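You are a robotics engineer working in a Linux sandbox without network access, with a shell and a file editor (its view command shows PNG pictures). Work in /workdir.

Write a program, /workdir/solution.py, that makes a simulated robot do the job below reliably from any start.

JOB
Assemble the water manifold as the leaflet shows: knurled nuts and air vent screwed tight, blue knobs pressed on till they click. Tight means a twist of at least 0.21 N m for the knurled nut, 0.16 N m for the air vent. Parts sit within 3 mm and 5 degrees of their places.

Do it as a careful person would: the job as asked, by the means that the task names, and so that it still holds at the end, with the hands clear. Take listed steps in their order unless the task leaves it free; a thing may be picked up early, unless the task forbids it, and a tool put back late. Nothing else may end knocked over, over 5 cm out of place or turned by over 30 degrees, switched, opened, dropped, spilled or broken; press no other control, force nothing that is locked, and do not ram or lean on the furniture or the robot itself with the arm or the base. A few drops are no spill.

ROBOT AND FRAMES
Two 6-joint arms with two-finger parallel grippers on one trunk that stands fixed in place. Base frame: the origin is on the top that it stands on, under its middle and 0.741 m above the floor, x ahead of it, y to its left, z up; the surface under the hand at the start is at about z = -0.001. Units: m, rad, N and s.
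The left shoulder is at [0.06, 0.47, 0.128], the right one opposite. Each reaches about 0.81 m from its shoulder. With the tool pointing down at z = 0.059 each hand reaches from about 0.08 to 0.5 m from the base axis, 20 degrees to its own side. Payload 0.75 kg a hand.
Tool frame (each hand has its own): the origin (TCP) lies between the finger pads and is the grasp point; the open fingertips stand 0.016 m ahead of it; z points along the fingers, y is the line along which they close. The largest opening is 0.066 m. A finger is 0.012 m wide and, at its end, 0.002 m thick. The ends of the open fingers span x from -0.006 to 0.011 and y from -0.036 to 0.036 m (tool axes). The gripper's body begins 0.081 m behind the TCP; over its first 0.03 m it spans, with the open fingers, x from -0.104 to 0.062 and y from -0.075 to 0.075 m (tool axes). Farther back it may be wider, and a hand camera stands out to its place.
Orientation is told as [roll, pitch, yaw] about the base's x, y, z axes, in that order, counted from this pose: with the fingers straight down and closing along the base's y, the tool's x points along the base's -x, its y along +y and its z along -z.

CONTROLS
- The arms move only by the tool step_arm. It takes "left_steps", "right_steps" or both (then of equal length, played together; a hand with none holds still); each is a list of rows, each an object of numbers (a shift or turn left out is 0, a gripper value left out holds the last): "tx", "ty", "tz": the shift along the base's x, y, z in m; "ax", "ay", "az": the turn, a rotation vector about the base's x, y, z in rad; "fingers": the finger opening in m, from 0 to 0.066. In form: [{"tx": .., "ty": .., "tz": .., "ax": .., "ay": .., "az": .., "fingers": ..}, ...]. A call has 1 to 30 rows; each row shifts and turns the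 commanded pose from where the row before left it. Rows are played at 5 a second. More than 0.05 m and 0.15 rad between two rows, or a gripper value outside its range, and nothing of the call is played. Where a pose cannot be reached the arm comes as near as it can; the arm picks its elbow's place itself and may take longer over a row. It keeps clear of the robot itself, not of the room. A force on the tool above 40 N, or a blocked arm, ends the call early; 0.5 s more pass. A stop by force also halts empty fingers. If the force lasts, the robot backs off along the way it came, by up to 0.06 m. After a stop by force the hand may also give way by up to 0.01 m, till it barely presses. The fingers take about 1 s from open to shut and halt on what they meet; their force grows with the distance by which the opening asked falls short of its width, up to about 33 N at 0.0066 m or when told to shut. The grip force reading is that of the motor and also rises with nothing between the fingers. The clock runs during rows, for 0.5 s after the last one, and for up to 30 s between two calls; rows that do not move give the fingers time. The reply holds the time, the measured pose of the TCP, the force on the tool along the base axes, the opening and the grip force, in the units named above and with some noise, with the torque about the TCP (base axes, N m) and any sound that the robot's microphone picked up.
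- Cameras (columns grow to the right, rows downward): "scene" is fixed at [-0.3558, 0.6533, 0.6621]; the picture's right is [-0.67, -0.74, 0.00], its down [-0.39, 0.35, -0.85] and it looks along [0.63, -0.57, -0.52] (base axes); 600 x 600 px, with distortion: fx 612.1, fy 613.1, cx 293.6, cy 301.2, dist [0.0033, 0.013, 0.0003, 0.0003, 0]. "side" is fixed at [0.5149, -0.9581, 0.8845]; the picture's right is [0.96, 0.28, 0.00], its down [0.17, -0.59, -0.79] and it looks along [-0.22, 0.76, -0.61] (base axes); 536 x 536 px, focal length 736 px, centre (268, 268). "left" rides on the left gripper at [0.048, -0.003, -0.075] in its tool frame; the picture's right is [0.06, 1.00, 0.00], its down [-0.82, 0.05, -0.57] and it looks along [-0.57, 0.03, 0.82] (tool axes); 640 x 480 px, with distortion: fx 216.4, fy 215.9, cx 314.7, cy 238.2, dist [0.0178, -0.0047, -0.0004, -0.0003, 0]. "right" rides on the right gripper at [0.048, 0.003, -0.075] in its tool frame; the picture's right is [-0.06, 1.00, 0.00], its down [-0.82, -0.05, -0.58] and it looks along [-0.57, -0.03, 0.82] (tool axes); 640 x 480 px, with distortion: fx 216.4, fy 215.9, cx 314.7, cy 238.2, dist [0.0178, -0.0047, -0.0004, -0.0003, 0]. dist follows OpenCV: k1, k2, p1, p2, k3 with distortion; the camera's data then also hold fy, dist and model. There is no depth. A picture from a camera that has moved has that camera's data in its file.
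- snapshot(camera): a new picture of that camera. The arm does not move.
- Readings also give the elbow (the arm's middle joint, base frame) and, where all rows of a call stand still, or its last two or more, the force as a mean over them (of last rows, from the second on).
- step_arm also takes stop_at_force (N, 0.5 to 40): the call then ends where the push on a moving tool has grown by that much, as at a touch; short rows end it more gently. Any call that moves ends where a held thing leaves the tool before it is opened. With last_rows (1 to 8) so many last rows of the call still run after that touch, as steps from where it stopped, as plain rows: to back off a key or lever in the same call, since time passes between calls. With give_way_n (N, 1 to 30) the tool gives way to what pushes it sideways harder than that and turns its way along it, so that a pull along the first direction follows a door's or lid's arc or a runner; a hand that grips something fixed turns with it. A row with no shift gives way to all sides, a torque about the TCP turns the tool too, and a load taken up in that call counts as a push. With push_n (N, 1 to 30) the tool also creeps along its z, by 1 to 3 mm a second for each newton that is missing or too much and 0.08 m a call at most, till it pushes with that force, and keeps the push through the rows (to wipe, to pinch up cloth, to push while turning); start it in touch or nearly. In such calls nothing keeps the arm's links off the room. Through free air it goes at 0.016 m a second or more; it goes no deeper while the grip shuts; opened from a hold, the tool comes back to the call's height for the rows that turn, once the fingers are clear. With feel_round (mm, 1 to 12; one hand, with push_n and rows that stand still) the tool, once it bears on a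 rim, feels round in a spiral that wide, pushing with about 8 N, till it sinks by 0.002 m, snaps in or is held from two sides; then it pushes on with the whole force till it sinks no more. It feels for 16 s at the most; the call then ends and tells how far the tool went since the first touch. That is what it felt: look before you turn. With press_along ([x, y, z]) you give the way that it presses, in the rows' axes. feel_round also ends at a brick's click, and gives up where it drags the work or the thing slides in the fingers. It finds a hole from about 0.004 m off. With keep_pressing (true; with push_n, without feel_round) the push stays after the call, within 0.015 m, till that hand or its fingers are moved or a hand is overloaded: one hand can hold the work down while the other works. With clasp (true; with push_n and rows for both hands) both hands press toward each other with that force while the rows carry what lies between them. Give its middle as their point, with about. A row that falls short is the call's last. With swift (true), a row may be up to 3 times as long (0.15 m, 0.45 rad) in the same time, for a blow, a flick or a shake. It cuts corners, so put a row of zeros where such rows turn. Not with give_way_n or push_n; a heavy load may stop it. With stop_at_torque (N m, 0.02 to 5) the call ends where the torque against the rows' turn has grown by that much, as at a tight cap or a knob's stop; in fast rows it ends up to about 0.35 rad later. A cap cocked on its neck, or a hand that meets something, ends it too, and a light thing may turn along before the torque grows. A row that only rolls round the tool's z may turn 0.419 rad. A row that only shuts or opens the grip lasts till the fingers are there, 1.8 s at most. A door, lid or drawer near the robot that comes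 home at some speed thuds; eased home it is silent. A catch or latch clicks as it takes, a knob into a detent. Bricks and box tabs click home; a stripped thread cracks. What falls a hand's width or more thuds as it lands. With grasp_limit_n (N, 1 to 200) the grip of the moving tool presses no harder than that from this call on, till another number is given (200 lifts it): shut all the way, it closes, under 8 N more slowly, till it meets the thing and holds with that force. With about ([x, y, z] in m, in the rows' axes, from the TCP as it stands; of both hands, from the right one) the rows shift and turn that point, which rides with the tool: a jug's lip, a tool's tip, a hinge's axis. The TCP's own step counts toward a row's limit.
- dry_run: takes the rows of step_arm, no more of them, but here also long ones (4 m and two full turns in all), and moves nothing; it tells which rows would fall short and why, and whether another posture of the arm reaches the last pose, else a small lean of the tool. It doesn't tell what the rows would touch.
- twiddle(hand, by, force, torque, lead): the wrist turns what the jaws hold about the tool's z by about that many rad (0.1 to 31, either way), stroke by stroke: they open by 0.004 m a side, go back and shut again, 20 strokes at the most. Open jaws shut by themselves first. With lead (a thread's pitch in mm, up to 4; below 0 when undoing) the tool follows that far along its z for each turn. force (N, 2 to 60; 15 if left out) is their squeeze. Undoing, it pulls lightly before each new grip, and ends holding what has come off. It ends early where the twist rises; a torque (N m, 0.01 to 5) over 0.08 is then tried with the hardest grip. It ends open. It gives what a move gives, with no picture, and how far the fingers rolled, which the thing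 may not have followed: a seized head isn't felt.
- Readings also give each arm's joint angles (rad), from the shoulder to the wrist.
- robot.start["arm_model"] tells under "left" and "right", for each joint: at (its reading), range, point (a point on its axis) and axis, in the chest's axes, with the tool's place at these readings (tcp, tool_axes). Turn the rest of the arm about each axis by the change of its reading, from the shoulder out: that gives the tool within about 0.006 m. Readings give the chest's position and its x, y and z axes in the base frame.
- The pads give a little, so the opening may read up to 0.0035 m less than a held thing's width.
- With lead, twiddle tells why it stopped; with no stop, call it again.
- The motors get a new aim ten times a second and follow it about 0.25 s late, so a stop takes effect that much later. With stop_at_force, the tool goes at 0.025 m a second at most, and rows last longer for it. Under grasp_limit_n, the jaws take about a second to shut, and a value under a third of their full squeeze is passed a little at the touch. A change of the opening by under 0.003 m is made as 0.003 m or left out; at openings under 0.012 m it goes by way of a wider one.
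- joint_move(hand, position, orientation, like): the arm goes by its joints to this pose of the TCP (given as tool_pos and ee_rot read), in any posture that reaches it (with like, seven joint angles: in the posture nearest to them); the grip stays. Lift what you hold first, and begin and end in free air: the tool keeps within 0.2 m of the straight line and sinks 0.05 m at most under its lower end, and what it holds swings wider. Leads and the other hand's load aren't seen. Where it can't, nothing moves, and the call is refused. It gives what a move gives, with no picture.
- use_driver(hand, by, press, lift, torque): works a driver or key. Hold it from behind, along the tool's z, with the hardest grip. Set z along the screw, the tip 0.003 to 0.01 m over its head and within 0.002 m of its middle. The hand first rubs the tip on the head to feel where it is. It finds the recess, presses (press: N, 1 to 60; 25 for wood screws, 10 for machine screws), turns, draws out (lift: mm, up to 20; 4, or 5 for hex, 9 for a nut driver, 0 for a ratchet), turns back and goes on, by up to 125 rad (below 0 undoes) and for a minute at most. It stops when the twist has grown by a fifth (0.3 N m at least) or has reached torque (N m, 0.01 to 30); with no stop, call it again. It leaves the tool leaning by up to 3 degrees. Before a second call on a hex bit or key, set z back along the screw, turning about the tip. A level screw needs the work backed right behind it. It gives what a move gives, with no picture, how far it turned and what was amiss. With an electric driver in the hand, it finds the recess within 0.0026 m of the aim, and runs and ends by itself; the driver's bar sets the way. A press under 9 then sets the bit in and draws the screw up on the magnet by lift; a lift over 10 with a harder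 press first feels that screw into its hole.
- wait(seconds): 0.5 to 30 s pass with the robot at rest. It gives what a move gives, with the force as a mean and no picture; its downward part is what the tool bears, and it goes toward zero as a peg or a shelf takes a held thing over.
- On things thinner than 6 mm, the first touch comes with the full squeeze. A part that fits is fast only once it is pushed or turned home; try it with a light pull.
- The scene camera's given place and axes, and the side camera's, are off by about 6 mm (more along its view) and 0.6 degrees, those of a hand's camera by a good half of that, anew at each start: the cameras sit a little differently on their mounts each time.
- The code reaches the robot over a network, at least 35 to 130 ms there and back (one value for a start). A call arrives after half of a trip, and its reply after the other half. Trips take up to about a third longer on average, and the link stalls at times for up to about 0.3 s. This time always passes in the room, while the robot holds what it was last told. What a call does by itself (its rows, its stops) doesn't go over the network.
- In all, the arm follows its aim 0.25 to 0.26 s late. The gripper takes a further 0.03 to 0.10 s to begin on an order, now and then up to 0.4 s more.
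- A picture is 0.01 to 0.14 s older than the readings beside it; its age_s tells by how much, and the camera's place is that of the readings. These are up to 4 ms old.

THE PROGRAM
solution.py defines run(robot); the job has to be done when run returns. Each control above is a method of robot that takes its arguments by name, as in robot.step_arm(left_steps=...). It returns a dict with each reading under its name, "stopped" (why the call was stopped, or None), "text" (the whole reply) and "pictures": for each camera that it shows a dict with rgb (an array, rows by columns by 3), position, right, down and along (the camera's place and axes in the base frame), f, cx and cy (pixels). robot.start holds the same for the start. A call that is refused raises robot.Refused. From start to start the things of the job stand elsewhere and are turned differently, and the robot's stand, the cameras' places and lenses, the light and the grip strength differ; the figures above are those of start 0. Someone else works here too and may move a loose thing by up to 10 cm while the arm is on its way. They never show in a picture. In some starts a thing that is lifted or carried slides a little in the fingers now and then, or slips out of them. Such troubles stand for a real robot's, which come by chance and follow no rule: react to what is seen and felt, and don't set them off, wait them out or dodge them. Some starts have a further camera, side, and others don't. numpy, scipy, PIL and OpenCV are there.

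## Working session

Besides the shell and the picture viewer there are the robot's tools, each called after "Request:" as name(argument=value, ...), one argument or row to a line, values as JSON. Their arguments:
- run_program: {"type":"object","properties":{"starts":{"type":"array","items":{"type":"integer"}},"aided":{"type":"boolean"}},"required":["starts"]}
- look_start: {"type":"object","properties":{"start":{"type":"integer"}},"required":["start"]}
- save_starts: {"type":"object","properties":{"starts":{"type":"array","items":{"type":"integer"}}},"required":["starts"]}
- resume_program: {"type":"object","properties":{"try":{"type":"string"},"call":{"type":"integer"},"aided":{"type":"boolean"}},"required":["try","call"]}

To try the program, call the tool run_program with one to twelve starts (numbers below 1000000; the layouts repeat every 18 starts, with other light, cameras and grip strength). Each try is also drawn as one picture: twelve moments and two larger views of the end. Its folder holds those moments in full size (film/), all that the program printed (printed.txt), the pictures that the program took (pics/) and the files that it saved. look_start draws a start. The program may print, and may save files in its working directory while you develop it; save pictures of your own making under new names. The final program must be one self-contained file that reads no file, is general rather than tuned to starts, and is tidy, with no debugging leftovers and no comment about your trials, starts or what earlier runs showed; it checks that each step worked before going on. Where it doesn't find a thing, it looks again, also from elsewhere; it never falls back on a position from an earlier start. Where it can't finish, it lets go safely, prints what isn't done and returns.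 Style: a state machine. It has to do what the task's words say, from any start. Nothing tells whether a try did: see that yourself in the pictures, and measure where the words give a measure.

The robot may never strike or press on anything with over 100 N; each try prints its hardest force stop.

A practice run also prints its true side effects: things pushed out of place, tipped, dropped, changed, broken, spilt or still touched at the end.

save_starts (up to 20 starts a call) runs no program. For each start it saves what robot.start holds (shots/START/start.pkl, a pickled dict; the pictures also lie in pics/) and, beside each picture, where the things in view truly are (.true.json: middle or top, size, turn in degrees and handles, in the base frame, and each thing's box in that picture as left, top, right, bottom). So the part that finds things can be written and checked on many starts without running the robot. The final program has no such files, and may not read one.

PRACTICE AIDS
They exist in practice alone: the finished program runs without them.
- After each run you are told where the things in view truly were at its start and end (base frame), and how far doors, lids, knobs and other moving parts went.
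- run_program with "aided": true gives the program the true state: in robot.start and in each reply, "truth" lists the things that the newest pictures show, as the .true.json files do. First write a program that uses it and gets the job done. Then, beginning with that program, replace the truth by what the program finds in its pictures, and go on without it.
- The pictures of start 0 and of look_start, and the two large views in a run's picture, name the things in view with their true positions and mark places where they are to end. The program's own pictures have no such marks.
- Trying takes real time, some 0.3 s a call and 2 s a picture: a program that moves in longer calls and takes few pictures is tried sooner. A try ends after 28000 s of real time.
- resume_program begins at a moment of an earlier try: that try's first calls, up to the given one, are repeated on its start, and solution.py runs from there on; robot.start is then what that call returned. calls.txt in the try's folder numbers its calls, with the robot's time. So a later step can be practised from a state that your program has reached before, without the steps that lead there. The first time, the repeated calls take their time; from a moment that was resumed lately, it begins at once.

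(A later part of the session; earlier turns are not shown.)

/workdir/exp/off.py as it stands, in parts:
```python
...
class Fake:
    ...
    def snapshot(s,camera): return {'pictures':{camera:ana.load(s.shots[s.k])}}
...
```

View /workdir/v/m1039.jpg

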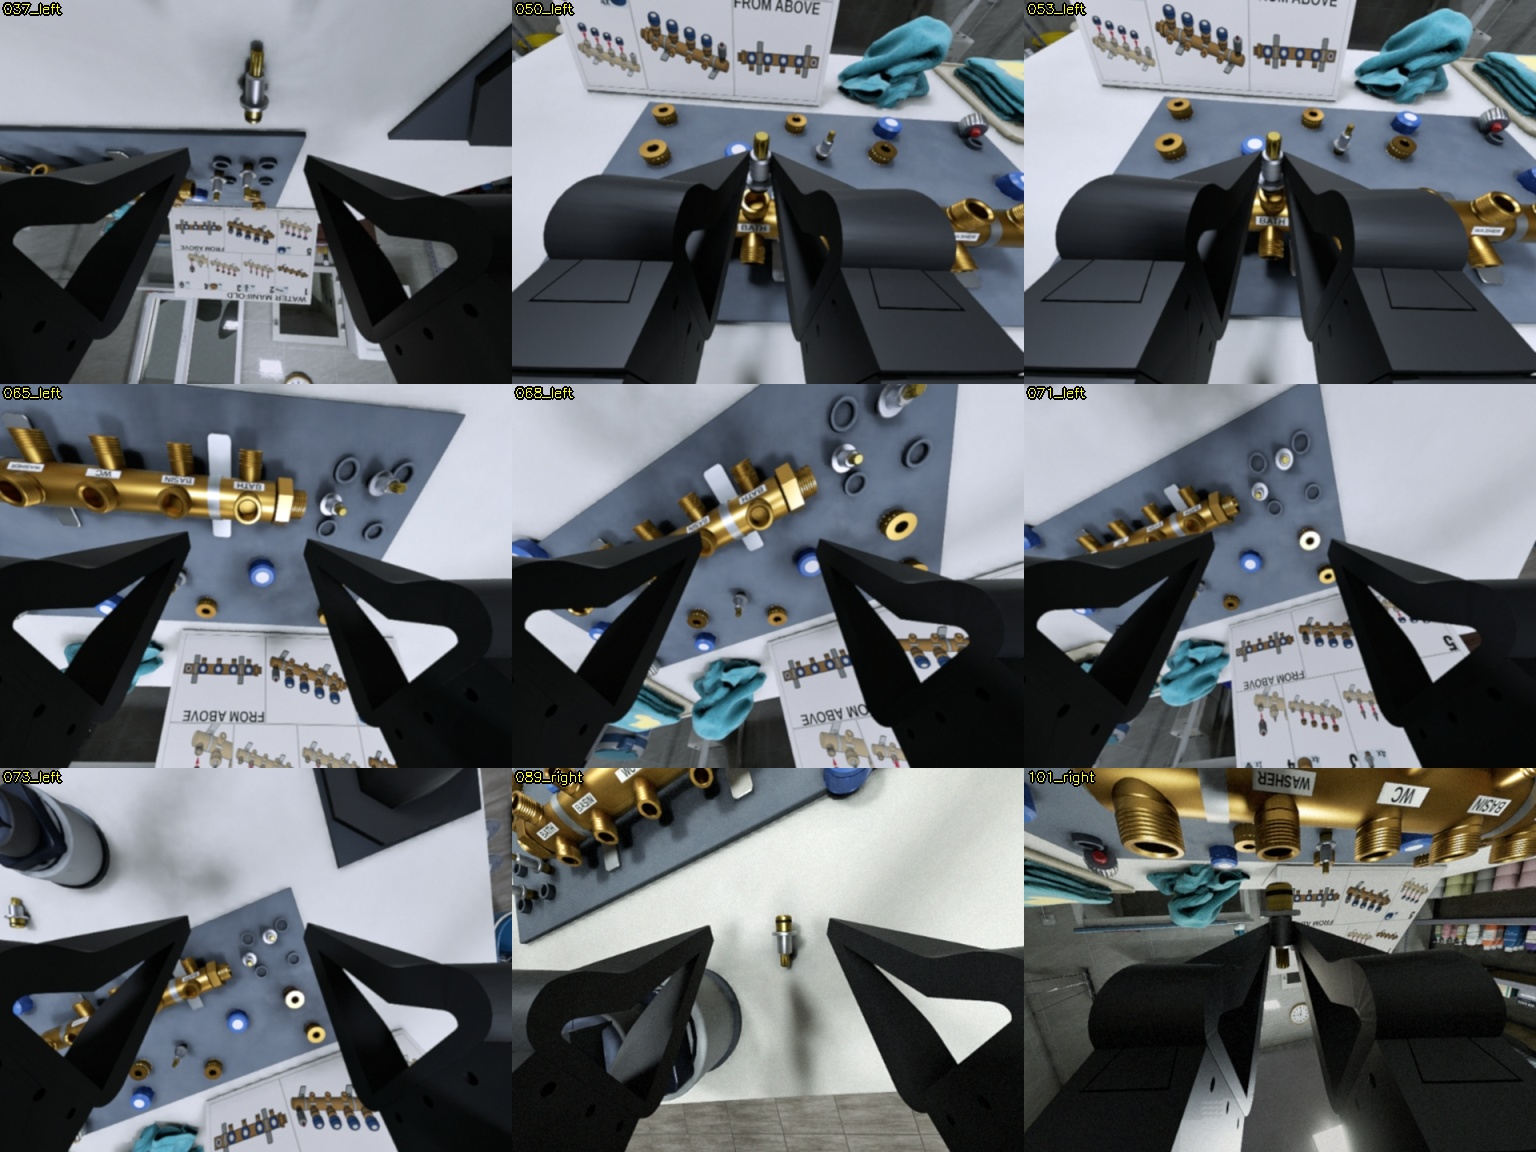

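```bash
cd /workdir && cat > exp/probe.py <<'E'
import numpy as np
def run(robot):
    s = robot.start
    for side in ("left",):
        print(side, s[side+"_tool_pos"], s[side+"_ee_rot"], s[side+"_width"], s[side+"_contact_force"], s.get("stopped"), s.get("heard"))
    print(s["text"][:300])
    for cam in ("left", "side"):
        r = robot.snapshot(camera=cam)
        for t in r.get("truth", []):
            if "insert" in t["name"] or "bar" in t["name"]:
                print(cam, {k: v for k, v in t.items() if k in ("name","centre","size","yaw","tilt","up")})
E
cp exp/probe.py solution.py; sed -n '/^class Arm/,/^class Relief/p' final_b.py | sed -n 1,330p
```

```text
class Arm:
    """One arm. Its poses are true poses in the board's frame.

    The hand camera's pictures teach it the joints' zero errors, the camera's seat and the places of the
    board and the bar, and its commands lead the joints by the play that their friction takes up.
    """

    PIVOT = np.array([0, 0, 0.1])

    def __init__(self, link, side):
        start = link.robot.start
        self.link, self.side, self.sign = link, side, 1 if side == "left" else -1
        self.linkage = Linkage(start["arm_model"][side], np.array(start["chest position"]))
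        self.aim, self.extra_lead = None, np.zeros((2, 6))
        self.first_mount = inverse(self.linkage.pose(self.q)) @ Picture(start["pictures"][side]).told
        self.first_board = np.eye(4)
        self.errors = np.zeros(21)
        self.doubt = np.diag(np.r_[[0.8 * DEG] * 3, [3.2 * DEG] * 3, mm(4, 4, 7), [0.3 * DEG] * 3,
                                   mm(20, 20, 8), [0.05 * DEG] * 2, 3 * DEG, 1 * MM, 1 * MM, 0.3 * DEG] ** 2)
        self.random = np.random.default_rng(0)

    def reading(self, name):
        return np.array(self.link.reply[f"{self.side}_{name}"])

    def mount_with(self, errors):
        """The camera in the tool's frame."""
        return self.first_mount @ nudged(np.eye(4), errors[6:12])

    def board_with(self, errors):
        """The board in the base frame."""
        return nudged(self.first_board, errors[12:18])

    @staticmethod
    def bar_with(errors):
        """How the bar has moved from its nominal place on the board."""
        return frame(turn(errors[20] * EZ), [BAR_X + errors[18], errors[19], 0]) @ frame(origin=-BAR_X * EX)

    q = property(lambda self: self.reading("joint angles")[JOINTS])
    opening = property(lambda self: float(self.reading("width")))
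    mount = property(lambda self: self.mount_with(self.errors))
    board = property(lambda self: self.board_with(self.errors))
    bar = property(lambda self: self.bar_with(self.errors))
    rolled = property(lambda self: self.q[5] * self.linkage.roll_sign)
    pose = property(lambda self: self.pose_at(self.q))

    def pose_at(self, q):
        return inverse(self.board) @ self.linkage.pose(q + self.errors[:6])

    def rough_joints(self, goals):
        return self.linkage.rough_solve(self.board @ goals) - self.errors[:6]

    def joints_for(self, goals):
        q = self.linkage.solve(self.board @ goals) - self.errors[:6]
        if not self.linkage.allows(q, 0.01).all():
            raise Trouble(f"the {self.side} arm cannot reach there")
        return q

    # ---- seeing

    def tool_in_camera(self, errors):
        return inverse(self.mount_with(errors))

    def board_in_camera(self, errors):
        return self.tool_in_camera(errors) @ inverse(self.linkage.pose(self.q + errors[:6])) @ self.board_with(errors)

    def bar_in_camera(self, errors):
        return self.board_in_camera(errors) @ self.bar_with(errors)

    def expect(self, seen, noise):
        """What the camera should see, how that follows the errors, and its covariance."""
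        guess, base = seen(self.errors), frame(origin=self.PIVOT)
        rates = np.array([gap(base, seen(self.errors + 1e-5 * e) @ inverse(guess) @ base) for e in np.eye(21)]).T * 1e5
        return guess, rates, rates @ self.doubt @ rates.T + noise

    def learn(self, fit, rates, spread):
        gain = self.doubt @ rates.T @ np.linalg.inv(spread)
        left = np.linalg.inv(np.linalg.inv(spread) + fit.evidence)
        self.errors = self.errors + gain @ fit.step
        self.doubt = self.doubt - gain @ (spread - left) @ gain.T

    def doubt_bar(self, shift):
        self.doubt[18:, 18:] += np.diag([shift, shift, shift / 0.15]) ** 2

    def expect_bar(self, bar):
        """Takes over a place of the bar that differs from its own belief."""
        errors = np.r_[(carry(bar, BAR_X * EX) - BAR_X * EX)[:2], turn_of(bar[:3, :3])[2]]
        if length((errors - self.errors[18:]) * [1, 1, 0.15]) > 5 * MM:
            self.errors = np.r_[self.errors[:18], errors]
            self.doubt_bar(6 * MM)

    def see_fingers(self, picture):
        """Finds the camera's seat from the fingers' outline."""
        guess, rates, spread = self.expect(self.tool_in_camera, spread_of(0.25 * MM, 0.1 * DEG))
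        starts = [shifted(guess, mm(x, y, z)) for x, y in ((0, 0), (5, 0), (-5, 0), (0, 5), (0, -5))
                  for z in range(-18, 19, 6)]
        fit = max((Fit(picture, finger_shape(self.opening), guess, np.linalg.inv(spread), self.PIVOT, start=start,
                       reaches=(16, 10, 6, 3, 2)) for start in starts), key=lambda f: f.count)
        if fit.score > 0.6:
            self.learn(fit, rates, spread)
        return fit.score > 0.6

    def see(self, picture, shape, seen, others=(), strictly=False):
        """Fits the board or the bar to the picture and learns from it; the fit, or None if it is poor."""
        guess, rates, spread = self.expect(seen, spread_of(0.5 * MM, 0.12 * DEG))
        unsure = np.diag(spread) @ np.repeat([1, 0.15 ** 2], 3) > (5 * MM) ** 2
        if unsure and shape is BOARD:
            return None

        def fit_from(start):
            return Fit(picture, shape, guess, np.linalg.inv(spread), self.PIVOT,
                       [(carry(start, a), carry(start, b), r) for a, b, r in others], start, reaches=(7, 4, 2))

        fit = fit_from(guess)
        for _ in range(4):
            if shape is not BOARD and len(fit.match.pixels) > 100 and fit.score < (0.7 if unsure else 0.55):
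                rough = fit_from(search_bench(picture, guess, 2 * spread, self.PIVOT, self.random))
                fit = max(fit, fit_from(rough.pose), key=lambda f: f.count)
        least_score, least_count = (0.57, 150) if strictly else (0.47, 40)
        if fit.score < least_score or fit.count < least_count:
            return None
        self.learn(fit, rates, spread)
        return fit

    def mask_fingers(self, picture):
        picture.free = picture.outside([carry(inverse(self.mount), hull) for hull in finger_hulls(self.opening)], 3)

    def find_board(self, bar, hints=()):
        """Searches a new picture for the fingers, and for the bar on its board anywhere before the robot."""
        picture, before = self.link.picture(self.side), self.first_board
        if self.see_fingers(picture):
            self.mask_fingers(picture)
            doubt = self.doubt
            for self.first_board in [*hints, *board_guesses(picture, self.linkage.pose(self.q) @ self.mount)]:
                if self.see(picture, bar, self.bar_in_camera, strictly=True):
                    self.doubt = doubt  # so large a correction is only a start for the real one
                    self.see(picture, bar, self.bar_in_camera)
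                    self.see(picture, BOARD, self.board_in_camera, bar.solids)
                    return True
        self.first_board = before
        return False

    def find_bar(self, bar):
        """Searches a new picture for a bar that has left its place on the board."""
        picture, before = self.link.picture(self.side), self.errors
        self.mask_fingers(picture)
        for guess in board_guesses(picture, self.board @ self.pose @ self.mount):
            self.expect_bar(inverse(self.board) @ guess)
            if self.see(picture, bar, self.bar_in_camera, strictly=True):
                return True
        self.errors = before
        return False

    def look(self, bar, others):
        """A picture that knows its pose, and the bar's place if it shows the bar."""
        picture = self.link.picture(self.side)
        self.mask_fingers(picture)
        fit = self.see(picture, bar, self.bar_in_camera, others)
        self.see(picture, BOARD, self.board_in_camera, others + bar.solids)
        picture.camera = self.pose @ self.mount
        picture.bar = fit and picture.camera @ fit.pose
        return picture

    # ---- moving

    def take_aim(self):
        """Sets the commanded joint angles outright, to those that hold the arm where it is."""
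        self.aim, self.link.aimed = self.q + self.leads(self.q).mean(0), self
        pose = self.linkage.pose(self.aim)
        try:
            self.link.call("joint_move", hand=self.side, position=pose[:3, 3].tolist(),
                           orientation=Rotation.from_matrix(pose[:3, :3] @ TOOL_DOWN).as_euler("xyz").tolist(),
                           like=np.insert(self.aim, 2, 0).tolist())
        except Trouble:
            self.aim = self.q

    def command(self, aims, pace=0.149, **options):
        """Plays commanded joint angles; tells why they were cut short, if they were."""
        poses, rows = self.linkage.pose(np.vstack([self.aim, aims])), []
        for step in map(gap, poses, poses[1:]):
            pieces = int(max(length(step[:3]) / 0.049, length(step[3:]) / pace)) + 1
            rows += [dict(zip(ROW_KEYS, (step / pieces).tolist()))] * pieces
        for first in range(0, len(rows), 30):
            reply = self.link.call("step_arm", **{self.side + "_steps": rows[first:first + 30]}, **options)
            if reply["stopped"] or "out of reach" in reply["text"]:
                self.take_aim()
                return reply["stopped"] or "out of reach"
        self.aim = aims[-1]
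        return ""

    def leads(self, q):
        """How far each joint's command has to lead for the joint to turn down, and to turn up."""
        stretch = length((carry(self.linkage.pose(q), self.linkage.wrist) - self.linkage.shoulder)[:2])
        usual = [[-2.3, -4 - 80 * stretch, -13, -1.5, -3, -2], [2.3, 6.5 - 22 * stretch, 1, 1.5, 3, 2]]
        return np.array(usual) * 1e-3 + self.extra_lead

    def follow(self, path, in_free_air=True):
        """Moves the joints through a list of angles; short moves in free air teach it the leads."""
        if self.link.aimed is not self:
            self.take_aim()
        start = previous = self.q
        lead, last_way, aims = self.aim - start, np.zeros(6), []
        for q in path:
            way = np.sign(q - previous) * (abs(q - previous) > 1e-3)
            lead = np.select([way < 0, way > 0], self.leads(q), lead)
            previous, last_way = np.where(way, q, previous), np.where(way, way, last_way)
            aims.append(q + lead)
        stopped = self.command(aims + aims[-1:])
        if stopped:
            raise Trouble(f"the {self.side} arm did not get through ({stopped})")
        if in_free_air and abs(path[-1] - start).max() < 0.12:
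            learnt = 0.4 * np.clip(path[-1] - self.q, -5e-3, 5e-3) * [last_way < 0, last_way > 0]
            self.extra_lead = np.clip(self.extra_lead + learnt, -0.01, 0.01)

    def swing_to(self, goal):
        change = self.joints_for(goal) - self.q
        self.follow(self.q + np.outer(eased(abs(change).max() / 0.11), change))

    def glide(self, goal, pace=25 * MM, in_free_air=True):
        """Moves the tool straight to the goal, easing in and out."""
        start = self.pose
        step = gap(start, goal)
        count = max(length(step[:3]) / pace, length(step[3:]) / 0.14)
        self.follow(self.joints_for(np.array([nudged(start, step * t) for t in eased(count)])), in_free_air)

    def settle(self, goal, side=0.8 * MM, height=2 * MM):
        """Corrects till the fingertips are that near the goal's, and tells how far they are off sideways.

        The wrist alone takes up small errors.
        """
        tip = frame(origin=TIP * EZ)
        for _ in range(4):
            error = gap(self.pose @ tip, goal @ tip)
            if abs(error[2]) > height or length(error[3:]) > 1.3 * DEG or length(error[:2]) > 3 * MM:
                self.glide(goal)
            elif length(error[:2]) > side:
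                weights = np.array([1, 1, 0.3, 0.02, 0.02, 0.02])
                rates = np.array([gap(self.pose @ tip, self.pose_at(self.q + 1e-4 * e) @ tip) for e in np.eye(6)[3:]])
                change = np.linalg.lstsq((rates * weights).T * 1e4, error * weights, rcond=None)[0]
                self.follow([self.q + np.r_[0, 0, 0, change]])
            else:
                break
        return length(gap(self.pose @ tip, goal @ tip)[:2])

    def press(self, force, rows=12, **options):
        """Presses straight down for a while, and eases off."""
        still = {self.side + "_steps": [{"tz": 0.0}] * rows}
        self.link.call("step_arm", **still, push_n=force, press_along=[0, 0, -1], **options)
        self.take_aim()

    def rest_at(self, pose):
        """Commands the pose midway in the joints' play, so that the hand stays there while it rolls."""
        q = np.r_[self.joints_for(pose)[:5], self.q[5]]
        change = q + self.leads(q).mean(0) - self.aim
        self.command(self.aim + np.outer(np.r_[eased(abs(change).max() / 0.03), 1], change))

    def roll(self, by, pace=0.4, **options):
        """Turns the last joint, clockwise as the hand sees it; tells why it stopped early, if it did."""
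        count = int(abs(by) / pace) + 1
        turns = np.arange(1, count + 1) / count * by * self.linkage.roll_sign
        return self.command(self.aim + np.outer(turns, np.eye(6)[5]), 0.415, **options)

    def grip(self, opening, force=200):
        if abs(opening - self.opening) > 2.5 * MM:
            self.link.call("step_arm", **{self.side + "_steps": [{"fingers": float(opening)}]}, grasp_limit_n=force)


def eased(count):
    """Fractions of a way, gentle at both ends and nowhere farther apart than one in count."""
    t = np.linspace(0, 1, int(1.5 * count) + 2)[1:]
    return t * t * (3 - 2 * t)


class Link:
    """The way to the robot; keeps its latest readings, the sounds it heard, and the arm whose command is known."""

    def __init__(self, robot):
        self.robot, self.reply, self.heard, self.aimed = robot, robot.start, "", None

    def call(self, name, **arguments):
        try:
            self.reply = getattr(self.robot, name)(**arguments)
        except self.robot.Refused as refusal:
            raise Trouble(f"{name} was refused: {refusal}") from refusal
        self.heard += str(self.reply.get("heard") or "")
        return self.reply

    def picture(self, camera):
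        return Picture(self.robot.snapshot(camera=camera)["pictures"][camera])


# ---------------------------------------------------------------- planning

HOVER = 60 * MM
PINCH, ROLLING_PINCH = mm(3.2, 0, 12), mm(0, 0, 12)
CELL = 2.5 * MM
CELLS = np.stack(np.meshgrid(np.arange(-0.55, 0.4, CELL), np.arange(-0.7, 0.7, CELL), 0, indexing="ij"), -1)[:, :, 0]
PITCHES = wrap(np.arange(48) * 7.5 * DEG)
AZIMUTHS = np.arange(48) * 7.5 * DEG
FLANGE_IN_THE_WAY = np.interp(PITCHES / DEG, (-134, -128, -97, 83, 91, 97), (100, 8, 0, 0, 3, 100))


def box_points(low, high):
    axes = [np.linspace(a, b, int((b - a) / 25) + 2) * MM for a, b in zip(low, high)]
    return np.stack(np.meshgrid(*axes), -1).reshape(-1, 3)


HAND_BODY = np.vstack([box_points((-35, -75, -130), (64, 75, -81)), box_points((30, -25, -100), (70, 25, -60)),
                       box_points((-115, -30, -140), (-30, 30, -85)), box_points((-35, -35, -240), (35, 35, -150))])


def finger_points(opening):
    edges = [((8.7, 0, 16.3), (10, 7, -43)), ((-1.4, 0, 16.4), (-26, 7, -50)), ((8.5, 2.5, 16), (15.5, 20, -21)),
             ((15.5, 20, -21), (27, 40, -50)), ((-1.4, 2.5, 16), (-18, 30, -60)), ((3.5, 2.5, 16), (0, 32, -50))]
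    points = np.vstack([mm(*a) + np.outer(np.linspace(0, 1, 10) ** 1.5, mm(*b) - mm(*a)) for a, b in edges])
    return np.vstack([(points + EY * opening / 2) * [1, side, 1] for side in (-1, 1)])


class Relief:
```

Request:
resume_program(
  try="032_start1039",
  call=42,
  aided=true,
)

```text
start 1039: the program ran to its end; ended at 105 s after 2 calls; force stops 0; side effects: mf valve0 is still touched; picture: runs/033_start1039/film.png
truly, at the start (base frame, m): valve insert middle [0.112, 0.233, 0.002], turned 136.0 degrees; valve insert middle [0.245, 0.181, 0.024], turned -37.0 degrees; valve insert middle [0.223, 0.224, 0.024], turned 83.0 degrees; valve insert middle [0.357, 0.005, 0.024], turned 52.0 degrees; knurled nut middle [0.34, 0.227, 0.009], turned -163.0 degrees; valve knob middle [0.173, -0.201, 0.011], turned 136.0 degrees; knurled nut middle [0.366, -0.084, 0.009], turned -143.0 degrees; valve knob middle [0.319, -0.25, 0.011], turned -90.0 degrees; knurled nut middle [0.42, 0.241, 0.009], turned -90.0 degrees; valve knob middle [0.344, 0.12, 0.011], turned 47.0 degrees; knurled nut middle [0.419, 0.039, 0.009], turned 128.0 degrees; valve knob middle [0.424, -0.111, 0.011], turned -176.0 degrees; air vent middle [0.435, -0.255, 0.016], turned -53.0 degrees; manifold bar middle [0.247, -0.007, 0.033], turned -90.0 degrees; water manifold board middle [0.317, -0.005, 0.001], turned -90.0 degrees; water manifold leaflet middle [0.588, 0.196, 0.126], turned -89.0 degrees
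truly, at the end (base frame, m): valve insert middle [0.243, 0.092, 0.088], turned -165.0 degrees; valve insert middle [0.245, 0.181, 0.024], turned -37.0 degrees; valve insert middle [0.223, 0.224, 0.024], turned 83.0 degrees; valve insert middle [0.357, 0.005, 0.024], turned 52.0 degrees; knurled nut middle [0.34, 0.227, 0.009], turned -163.0 degrees; valve knob middle [0.173, -0.201, 0.011], turned 136.0 degrees; knurled nut middle [0.366, -0.084, 0.009], turned -143.0 degrees; valve knob middle [0.319, -0.25, 0.011], turned -90.0 degrees; knurled nut middle [0.42, 0.241, 0.009], turned -90.0 degrees; valve knob middle [0.344, 0.12, 0.011], turned 47.0 degrees; knurled nut middle [0.419, 0.039, 0.009], turned 128.0 degrees; valve knob middle [0.424, -0.111, 0.011], turned -176.0 degrees; air vent middle [0.434, -0.258, 0.016], turned -116.0 degrees; manifold bar middle [0.247, -0.007, 0.033], turned -90.0 degrees; water manifold board middle [0.317, -0.005, 0.001], turned -90.0 degrees; water manifold leaflet middle [0.588, 0.196, 0.126], turned -89.0 degrees
left [0.2199, 0.0785, 0.0969] [-0.145, 1.197, 2.922] 0.0116 [0.1, 0.8, 10.7] None None
time: 104.7
left_tool_pos: [0.2199, 0.0785, 0.0969]
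left_ee_rot: [-0.145, 1.197, 2.922]
left_contact_force: [0.1, 0.8, 10.7]
left_wrist_torque: [0.05, 0.06, 0.0]
left_width: 0.0116
left_gripper_force: 33.1
left_joint angles: [1.639, 0.391, 0.0, 1.972, -1.304, 1.312, -0.869]
left_elbow: [0.0481, 0.30
left {'name': 'valve insert', 'centre': [0.243, 0.092, 0.088], 'size': [0.022, 0.022, 0.046], 'yaw': -165.0, 'tilt': 0}
left {'name': 'valve insert', 'centre': [0.245, 0.181, 0.024], 'size': [0.022, 0.022, 0.046], 'yaw': -37.0, 'tilt': 0}
left {'name': 'valve insert', 'centre': [0.223, 0.224, 0.024], 'size': [0.022, 0.022, 0.046], 'yaw': 83.0, 'tilt': 0}
left {'name': 'valve insert', 'centre': [0.357, 0.005, 0.024], 'size': [0.022, 0.022, 0.046], 'yaw': 52.0, 'tilt': 0}
left {'name': 'manifold bar', 'centre': [0.247, -0.007, 0.033], 'size': [0.308, 0.1, 0.064], 'yaw': -90.0, 'tilt': 0}
side {'name': 'valve insert', 'centre': [0.243, 0.092, 0.088], 'size': [0.022, 0.022, 0.046], 'yaw': -165.0, 'tilt': 0}
side {'name': 'valve insert', 'centre': [0.245, 0.181, 0.024], 'size': [0.022, 0.022, 0.046], 'yaw': -37.0, 'tilt': 0}
side {'name': 'valve insert', 'centre': [0.223, 0.224, 0.024], 'size': [0.022, 0.022, 0.046], 'yaw': 83.0, 'tilt': 0}
side {'name': 'valve insert', 'centre': [0.357, 0.005, 0.024], 'size': [0.022, 0.022, 0.046], 'yaw': 52.0, 'tilt': 0}
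side {'name': 'manifold bar', 'centre': [0.247, -0.007, 0.033], 'size': [0.308, 0.1, 0.064], 'yaw': -90.0, 'tilt': 0}
```

Request:
resume_program(
  try="032_start1039",
  call=44,
  aided=true,
)

```text
start 1039: the program ran to its end; ended at 113 s after 2 calls; force stops 0; side effects: mf valve0 is still touched; picture: runs/034_start1039/film.png
truly, at the start (base frame, m): valve insert middle [0.112, 0.233, 0.002], turned 136.0 degrees; valve insert middle [0.245, 0.181, 0.024], turned -37.0 degrees; valve insert middle [0.223, 0.224, 0.024], turned 83.0 degrees; valve insert middle [0.357, 0.005, 0.024], turned 52.0 degrees; knurled nut middle [0.34, 0.227, 0.009], turned -163.0 degrees; valve knob middle [0.173, -0.201, 0.011], turned 136.0 degrees; knurled nut middle [0.366, -0.084, 0.009], turned -143.0 degrees; valve knob middle [0.319, -0.25, 0.011], turned -90.0 degrees; knurled nut middle [0.42, 0.241, 0.009], turned -90.0 degrees; valve knob middle [0.344, 0.12, 0.011], turned 47.0 degrees; knurled nut middle [0.419, 0.039, 0.009], turned 128.0 degrees; valve knob middle [0.424, -0.111, 0.011], turned -176.0 degrees; air vent middle [0.435, -0.255, 0.016], turned -53.0 degrees; manifold bar middle [0.247, -0.007, 0.033], turned -90.0 degrees; water manifold board middle [0.317, -0.005, 0.001], turned -90.0 degrees; water manifold leaflet middle [0.588, 0.196, 0.126], turned -89.0 degrees
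truly, at the end (base frame, m): valve insert middle [0.236, 0.088, 0.089], turned -168.0 degrees; valve insert middle [0.245, 0.181, 0.024], turned -37.0 degrees; valve insert middle [0.223, 0.224, 0.024], turned 83.0 degrees; valve insert middle [0.357, 0.005, 0.024], turned 52.0 degrees; knurled nut middle [0.34, 0.227, 0.009], turned -163.0 degrees; valve knob middle [0.173, -0.201, 0.011], turned 136.0 degrees; knurled nut middle [0.366, -0.084, 0.009], turned -143.0 degrees; valve knob middle [0.319, -0.25, 0.011], turned -90.0 degrees; knurled nut middle [0.42, 0.241, 0.009], turned -90.0 degrees; valve knob middle [0.344, 0.12, 0.011], turned 47.0 degrees; knurled nut middle [0.419, 0.039, 0.009], turned 128.0 degrees; valve knob middle [0.424, -0.111, 0.011], turned -176.0 degrees; air vent middle [0.434, -0.258, 0.016], turned -116.0 degrees; manifold bar middle [0.247, -0.007, 0.033], turned -90.0 degrees; water manifold board middle [0.317, -0.005, 0.001], turned -90.0 degrees; water manifold leaflet middle [0.588, 0.196, 0.126], turned -89.0 degrees
left [0.2126, 0.075, 0.0966] [-0.166, 1.206, 2.892] 0.0116 [1.0, 1.7, 1.5] None None
time: 112.9
left_tool_pos: [0.2126, 0.075, 0.0966]
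left_ee_rot: [-0.166, 1.206, 2.892]
left_contact_force: [1.0, 1.7, 1.5]
left_wrist_torque: [-0.02, 0.04, -0.03]
left_width: 0.0116
left_gripper_force: 33.1
left_joint angles: [1.66, 0.403, 0.0, 1.962, -1.304, 1.328, -0.871]
left_elbow: [0.0451, 0.29
left {'name': 'valve insert', 'centre': [0.236, 0.088, 0.089], 'size': [0.022, 0.022, 0.046], 'yaw': -168.0, 'tilt': 5}
left {'name': 'valve insert', 'centre': [0.245, 0.181, 0.024], 'size': [0.022, 0.022, 0.046], 'yaw': -37.0, 'tilt': 0}
left {'name': 'valve insert', 'centre': [0.223, 0.224, 0.024], 'size': [0.022, 0.022, 0.046], 'yaw': 83.0, 'tilt': 0}
left {'name': 'valve insert', 'centre': [0.357, 0.005, 0.024], 'size': [0.022, 0.022, 0.046], 'yaw': 52.0, 'tilt': 0}
left {'name': 'manifold bar', 'centre': [0.247, -0.007, 0.033], 'size': [0.308, 0.1, 0.064], 'yaw': -90.0, 'tilt': 0}
side {'name': 'valve insert', 'centre': [0.236, 0.088, 0.089], 'size': [0.022, 0.022, 0.046], 'yaw': -168.0, 'tilt': 5}
side {'name': 'valve insert', 'centre': [0.245, 0.181, 0.024], 'size': [0.022, 0.022, 0.046], 'yaw': -37.0, 'tilt': 0}
side {'name': 'valve insert', 'centre': [0.223, 0.224, 0.024], 'size': [0.022, 0.022, 0.046], 'yaw': 83.0, 'tilt': 0}
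side {'name': 'valve insert', 'centre': [0.357, 0.005, 0.024], 'size': [0.022, 0.022, 0.046], 'yaw': 52.0, 'tilt': 0}
side {'name': 'manifold bar', 'centre': [0.247, -0.007, 0.033], 'size': [0.308, 0.1, 0.064], 'yaw': -90.0, 'tilt': 0}
```

```bash
cd /workdir; cat devhooks.py | head -120; sed -n '/^def fit_held/,/^class Bench/p' final_b.py; cat build.py
```

```text
import sys, pickle as _pickle, time as _time, os as _os
np.set_printoptions(precision=4,suppress=True,linewidth=170)
LOGF=None; RB=None; QUIET=False; MAXCALLS=1500; MAXSECS=5400; _T0=_time.time()
class Logged:
    def __init__(s,robot):
        s._r=robot; s.start=robot.start; s.Refused=robot.Refused; s._f=open('log.pkl','wb'); s._n=0; s.last=robot.start; s.truth=robot.start.get('truth'); s.boards=[t for t in s.truth or [] if t['name']=='water manifold board']
        s._put('start',{},robot.start)
    def _put(s,name,kw,r):
        d={k:v for k,v in r.items() if k!='pictures'}
        d['pictures']={c:{k:v for k,v in p.items() if k!='rgb'} for c,p in r.get('pictures',{}).items()}
        _pickle.dump((s._n,name,kw,d),s._f); s._f.flush()
    def note(s,tag,data):
        _pickle.dump((s._n,'note',tag,data),s._f); s._f.flush()
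    def __getattr__(s,name):
        def call(**kw):
            s._n+=1
            if s._n>MAXCALLS or _time.time()-_T0>MAXSECS: print('WATCHDOG',s._n,flush=True); _os._exit(3)
            r=getattr(s._r,name)(**kw); s._put(name,kw,r); s.truth=r.get('truth') or s.truth; s.boards=s.boards or [t for t in s.truth or [] if t['name']=='water manifold board']
            if 'left_tool_pos' in r: s.last=r
            ex={k:v for k,v in r.items() if not k.startswith(('left_','right_','chest')) and 'joints allow' not in k and k not in('text','truth','pictures','time','taken','stops so far') and v is not None}
            if ex: log('   >',name,str(ex)[:300])
            return r
        return call
def log(*a):
    if LOGF: print(RB._n,*a,file=LOGF)
    elif not QUIET: print(*a)
def note(tag,data):
    if RB: RB.note(tag,data)
def fmt(v):
    v=np.asarray(v); return '['+' '.join('%.1f'%x for x in v[:3]/MM)+(' | '+' '.join('%.1f'%x for x in v[3:]/DEG) if len(v)>3 else '')+']'
def sketch(pic,fits=None,sc=1,crop=None):
    crop=[0,0,pic.width,pic.height] if crop is None else [max(0,int(v)) for v in crop]
    im=(pic.rgb[crop[1]:crop[3],crop[0]:crop[2],::-1]*255).astype(np.uint8)
    if not im.size: return np.zeros((9,9,3),np.uint8)
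    im=cv2.resize(im,None,fx=sc,fy=sc,interpolation=cv2.INTER_CUBIC)
    for f in (getattr(pic,'fits',[]) if fits is None else fits):
        m=getattr(f,'match',f)
        if not len(m.pixels): continue
        for p,w in zip(m.pixels,m.nearest(np.zeros(len(m.pixels)),0.8)[1]):
            x,y=np.round((p-crop[:2]+.5)*sc-.5).astype(int); cv2.circle(im,(x,y),int(sc>2),(0,255,0) if w>.3 else (0,0,255),-1)
    return im
def keep(pic,tag,crop=(215,95,415,295),sc=2):
    if LOGF:
        _os.makedirs('dbg',exist_ok=True); cv2.imwrite('dbg/%04d_%s.jpg'%(RB._n,tag.replace(' ','_')),sketch(pic,None,sc,crop),[1,92])
def true_parts(truth=None):
    b=RB.boards[0]
    B=frame(turn(EZ*(b['yaw']+90)*DEG),b['centre'])
    return B,[(t['name'],carry(inverse(B),t['centre']),t.get('tilt'),t.get('yaw')) for t in (truth or RB.truth)]
def versus(part):
    if not RB or not RB.truth: return ''
    try: T=[t for t in true_parts()[1] if t[0]==part.kind.name]
    except IndexError: return ''
    if not T: return '(no truth)'
    t=min(T,key=lambda t:length(t[1]-part.middle)); return 'err%s t%d/%s'%(fmt(part.middle-t[1]),round(part.tilt/DEG),t[2]) if length(t[1]-part.middle)<.03 else '(no truth)'
def show(m):
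    return '%s %s %s t%d -> %s cost %.1f pitch %d lean %d/%d open %d'%(m.arm.side[0],m.part.kind.name[-6:],fmt(m.part.middle),m.part.tilt/DEG,'seat %d'%(m.seat.middle[1]/MM) if m.seat else 'ASIDE '+fmt(m.goal.middle),m.cost,m.pitch/DEG,angle(-EZ,m.grasp[:3,2])/DEG,angle(-EZ,m.release[:3,2])/DEG,m.opening/MM)
def trace(job,state):
    log('==',state.name,'t%d'%job.link.reply['time'],'real %d cpu %d'%(_time.time()-_T0,_time.process_time()))
def fit_held(picture, part, tool):
    """The part between the fingers, where it can slide and swivel about the line of their closing; or None."""
    unmasked = copy(picture)
    unmasked.free = np.ones_like(picture.free)
    fingers = [(carry(tool, a), carry(tool, b), r) for a, b, r in finger_solids(part.kind.grip_width)]

    def steps(*rows):
        return [np.r_[mm(x, 0, z), 0, pitch * DEG, 0] for x, z, pitch in rows]

    def fit(pose, offsets):
        return fit_part(unmasked, Part(part.kind, pose[:3, 3], pose[:3, 2]), mm(2.5, 0.4, 2.5),
                        np.array([1, 5, 1]) * DEG, tool[:3, :3], fingers, offsets)

    near = steps((0, 0, 0), (4, 2, 0), (-4, -2, 0), (0, 7, 0), (0, 0, 14), (0, 0, -14))
    best, score = fit(part.pose, near)
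    if score < {INSERT: 0.4, NUT: 0.68}.get(part.kind, 0.52):
        far = steps(*product((-6, 0, 6), (-6, 0, 6, 12), range(-80, 81, 20)))
        rough = [fit(tool @ nudged(inverse(tool) @ part.pose, step), near[:1]) for step in far]
        for other, _ in sorted(rough, key=lambda pair: -pair[1])[:5]:
            other, other_score = fit(other.pose, near)
            other_score -= 0.06 + 0.06 * angle(other.axis, part.axis)
            if other_score > score:
                best, score = other, other_score
    return best if score > (0.3 if part.kind is INSERT else 0.4) else None


def fit_seated(picture, home, others):
    """The part as it sits on its port, where it can stand proud and lean; None if it is not there."""
    pivot = 7 * MM - home.kind.height / 2
    upright = [np.r_[0, 0, z, 0, 0, 0] for z in mm(0, 4, 8, 12, 17)]
    cocked = [np.r_[np.cross(pivot * EZ, tip) + 6 * MM * EZ, tip] for tip in 10 * DEG * tilted_axes(90 * DEG, 8)]
    part, score = fit_part(picture, home, mm(0.15, 0.15, 8), 5 * DEG, others=others, offsets=upright + cocked,
                           pivot=pivot)
    right, shows, _ = View(picture, []).likeness(part.kind, part.middle[None], part.axis[None])[:, 0]
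    sunk = part.middle[2] < home.middle[2] - 4 * MM
    return part if score > 0.46 and score + right / max(shows, 1) > 0.8 and not sunk else None


class Bench:
#!/usr/bin/env python3
"""build.py [final | main.py]: joins src/*.py into solution.py; lines marked '# DEV' are dropped from the final one."""
import sys,glob,re
arg=sys.argv[1] if len(sys.argv)>1 else ''
text=''
for f in sorted(glob.glob('/workdir/src/[a-z]_*.py')):
    s=re.sub(r'^from [a-z]_\w+ import \*\n','',open(f).read(),flags=re.M)
    text+=('\n\n' if text else '')+s.strip('\n')+'\n'
if arg=='final':
    text=''.join(l for l in text.splitlines(True) if not l.rstrip().endswith('# DEV'))
else:
    text+='\n\n'+open('/workdir/devhooks.py').read()
    if arg: text+='\n\n'+open(arg).read()
    text+='\n\n_run=run\ndef run(robot):\n    global RB,LOGF\n    LOGF=open("dev.txt","w",buffering=1); RB=Logged(robot); _run(RB)\n'
    open('/workdir/sol_dev.py','w').write(text)
open('/workdir/solution.py','w').write(text); compile(text,'solution.py','exec'); print(len(text.splitlines()),'lines')
```

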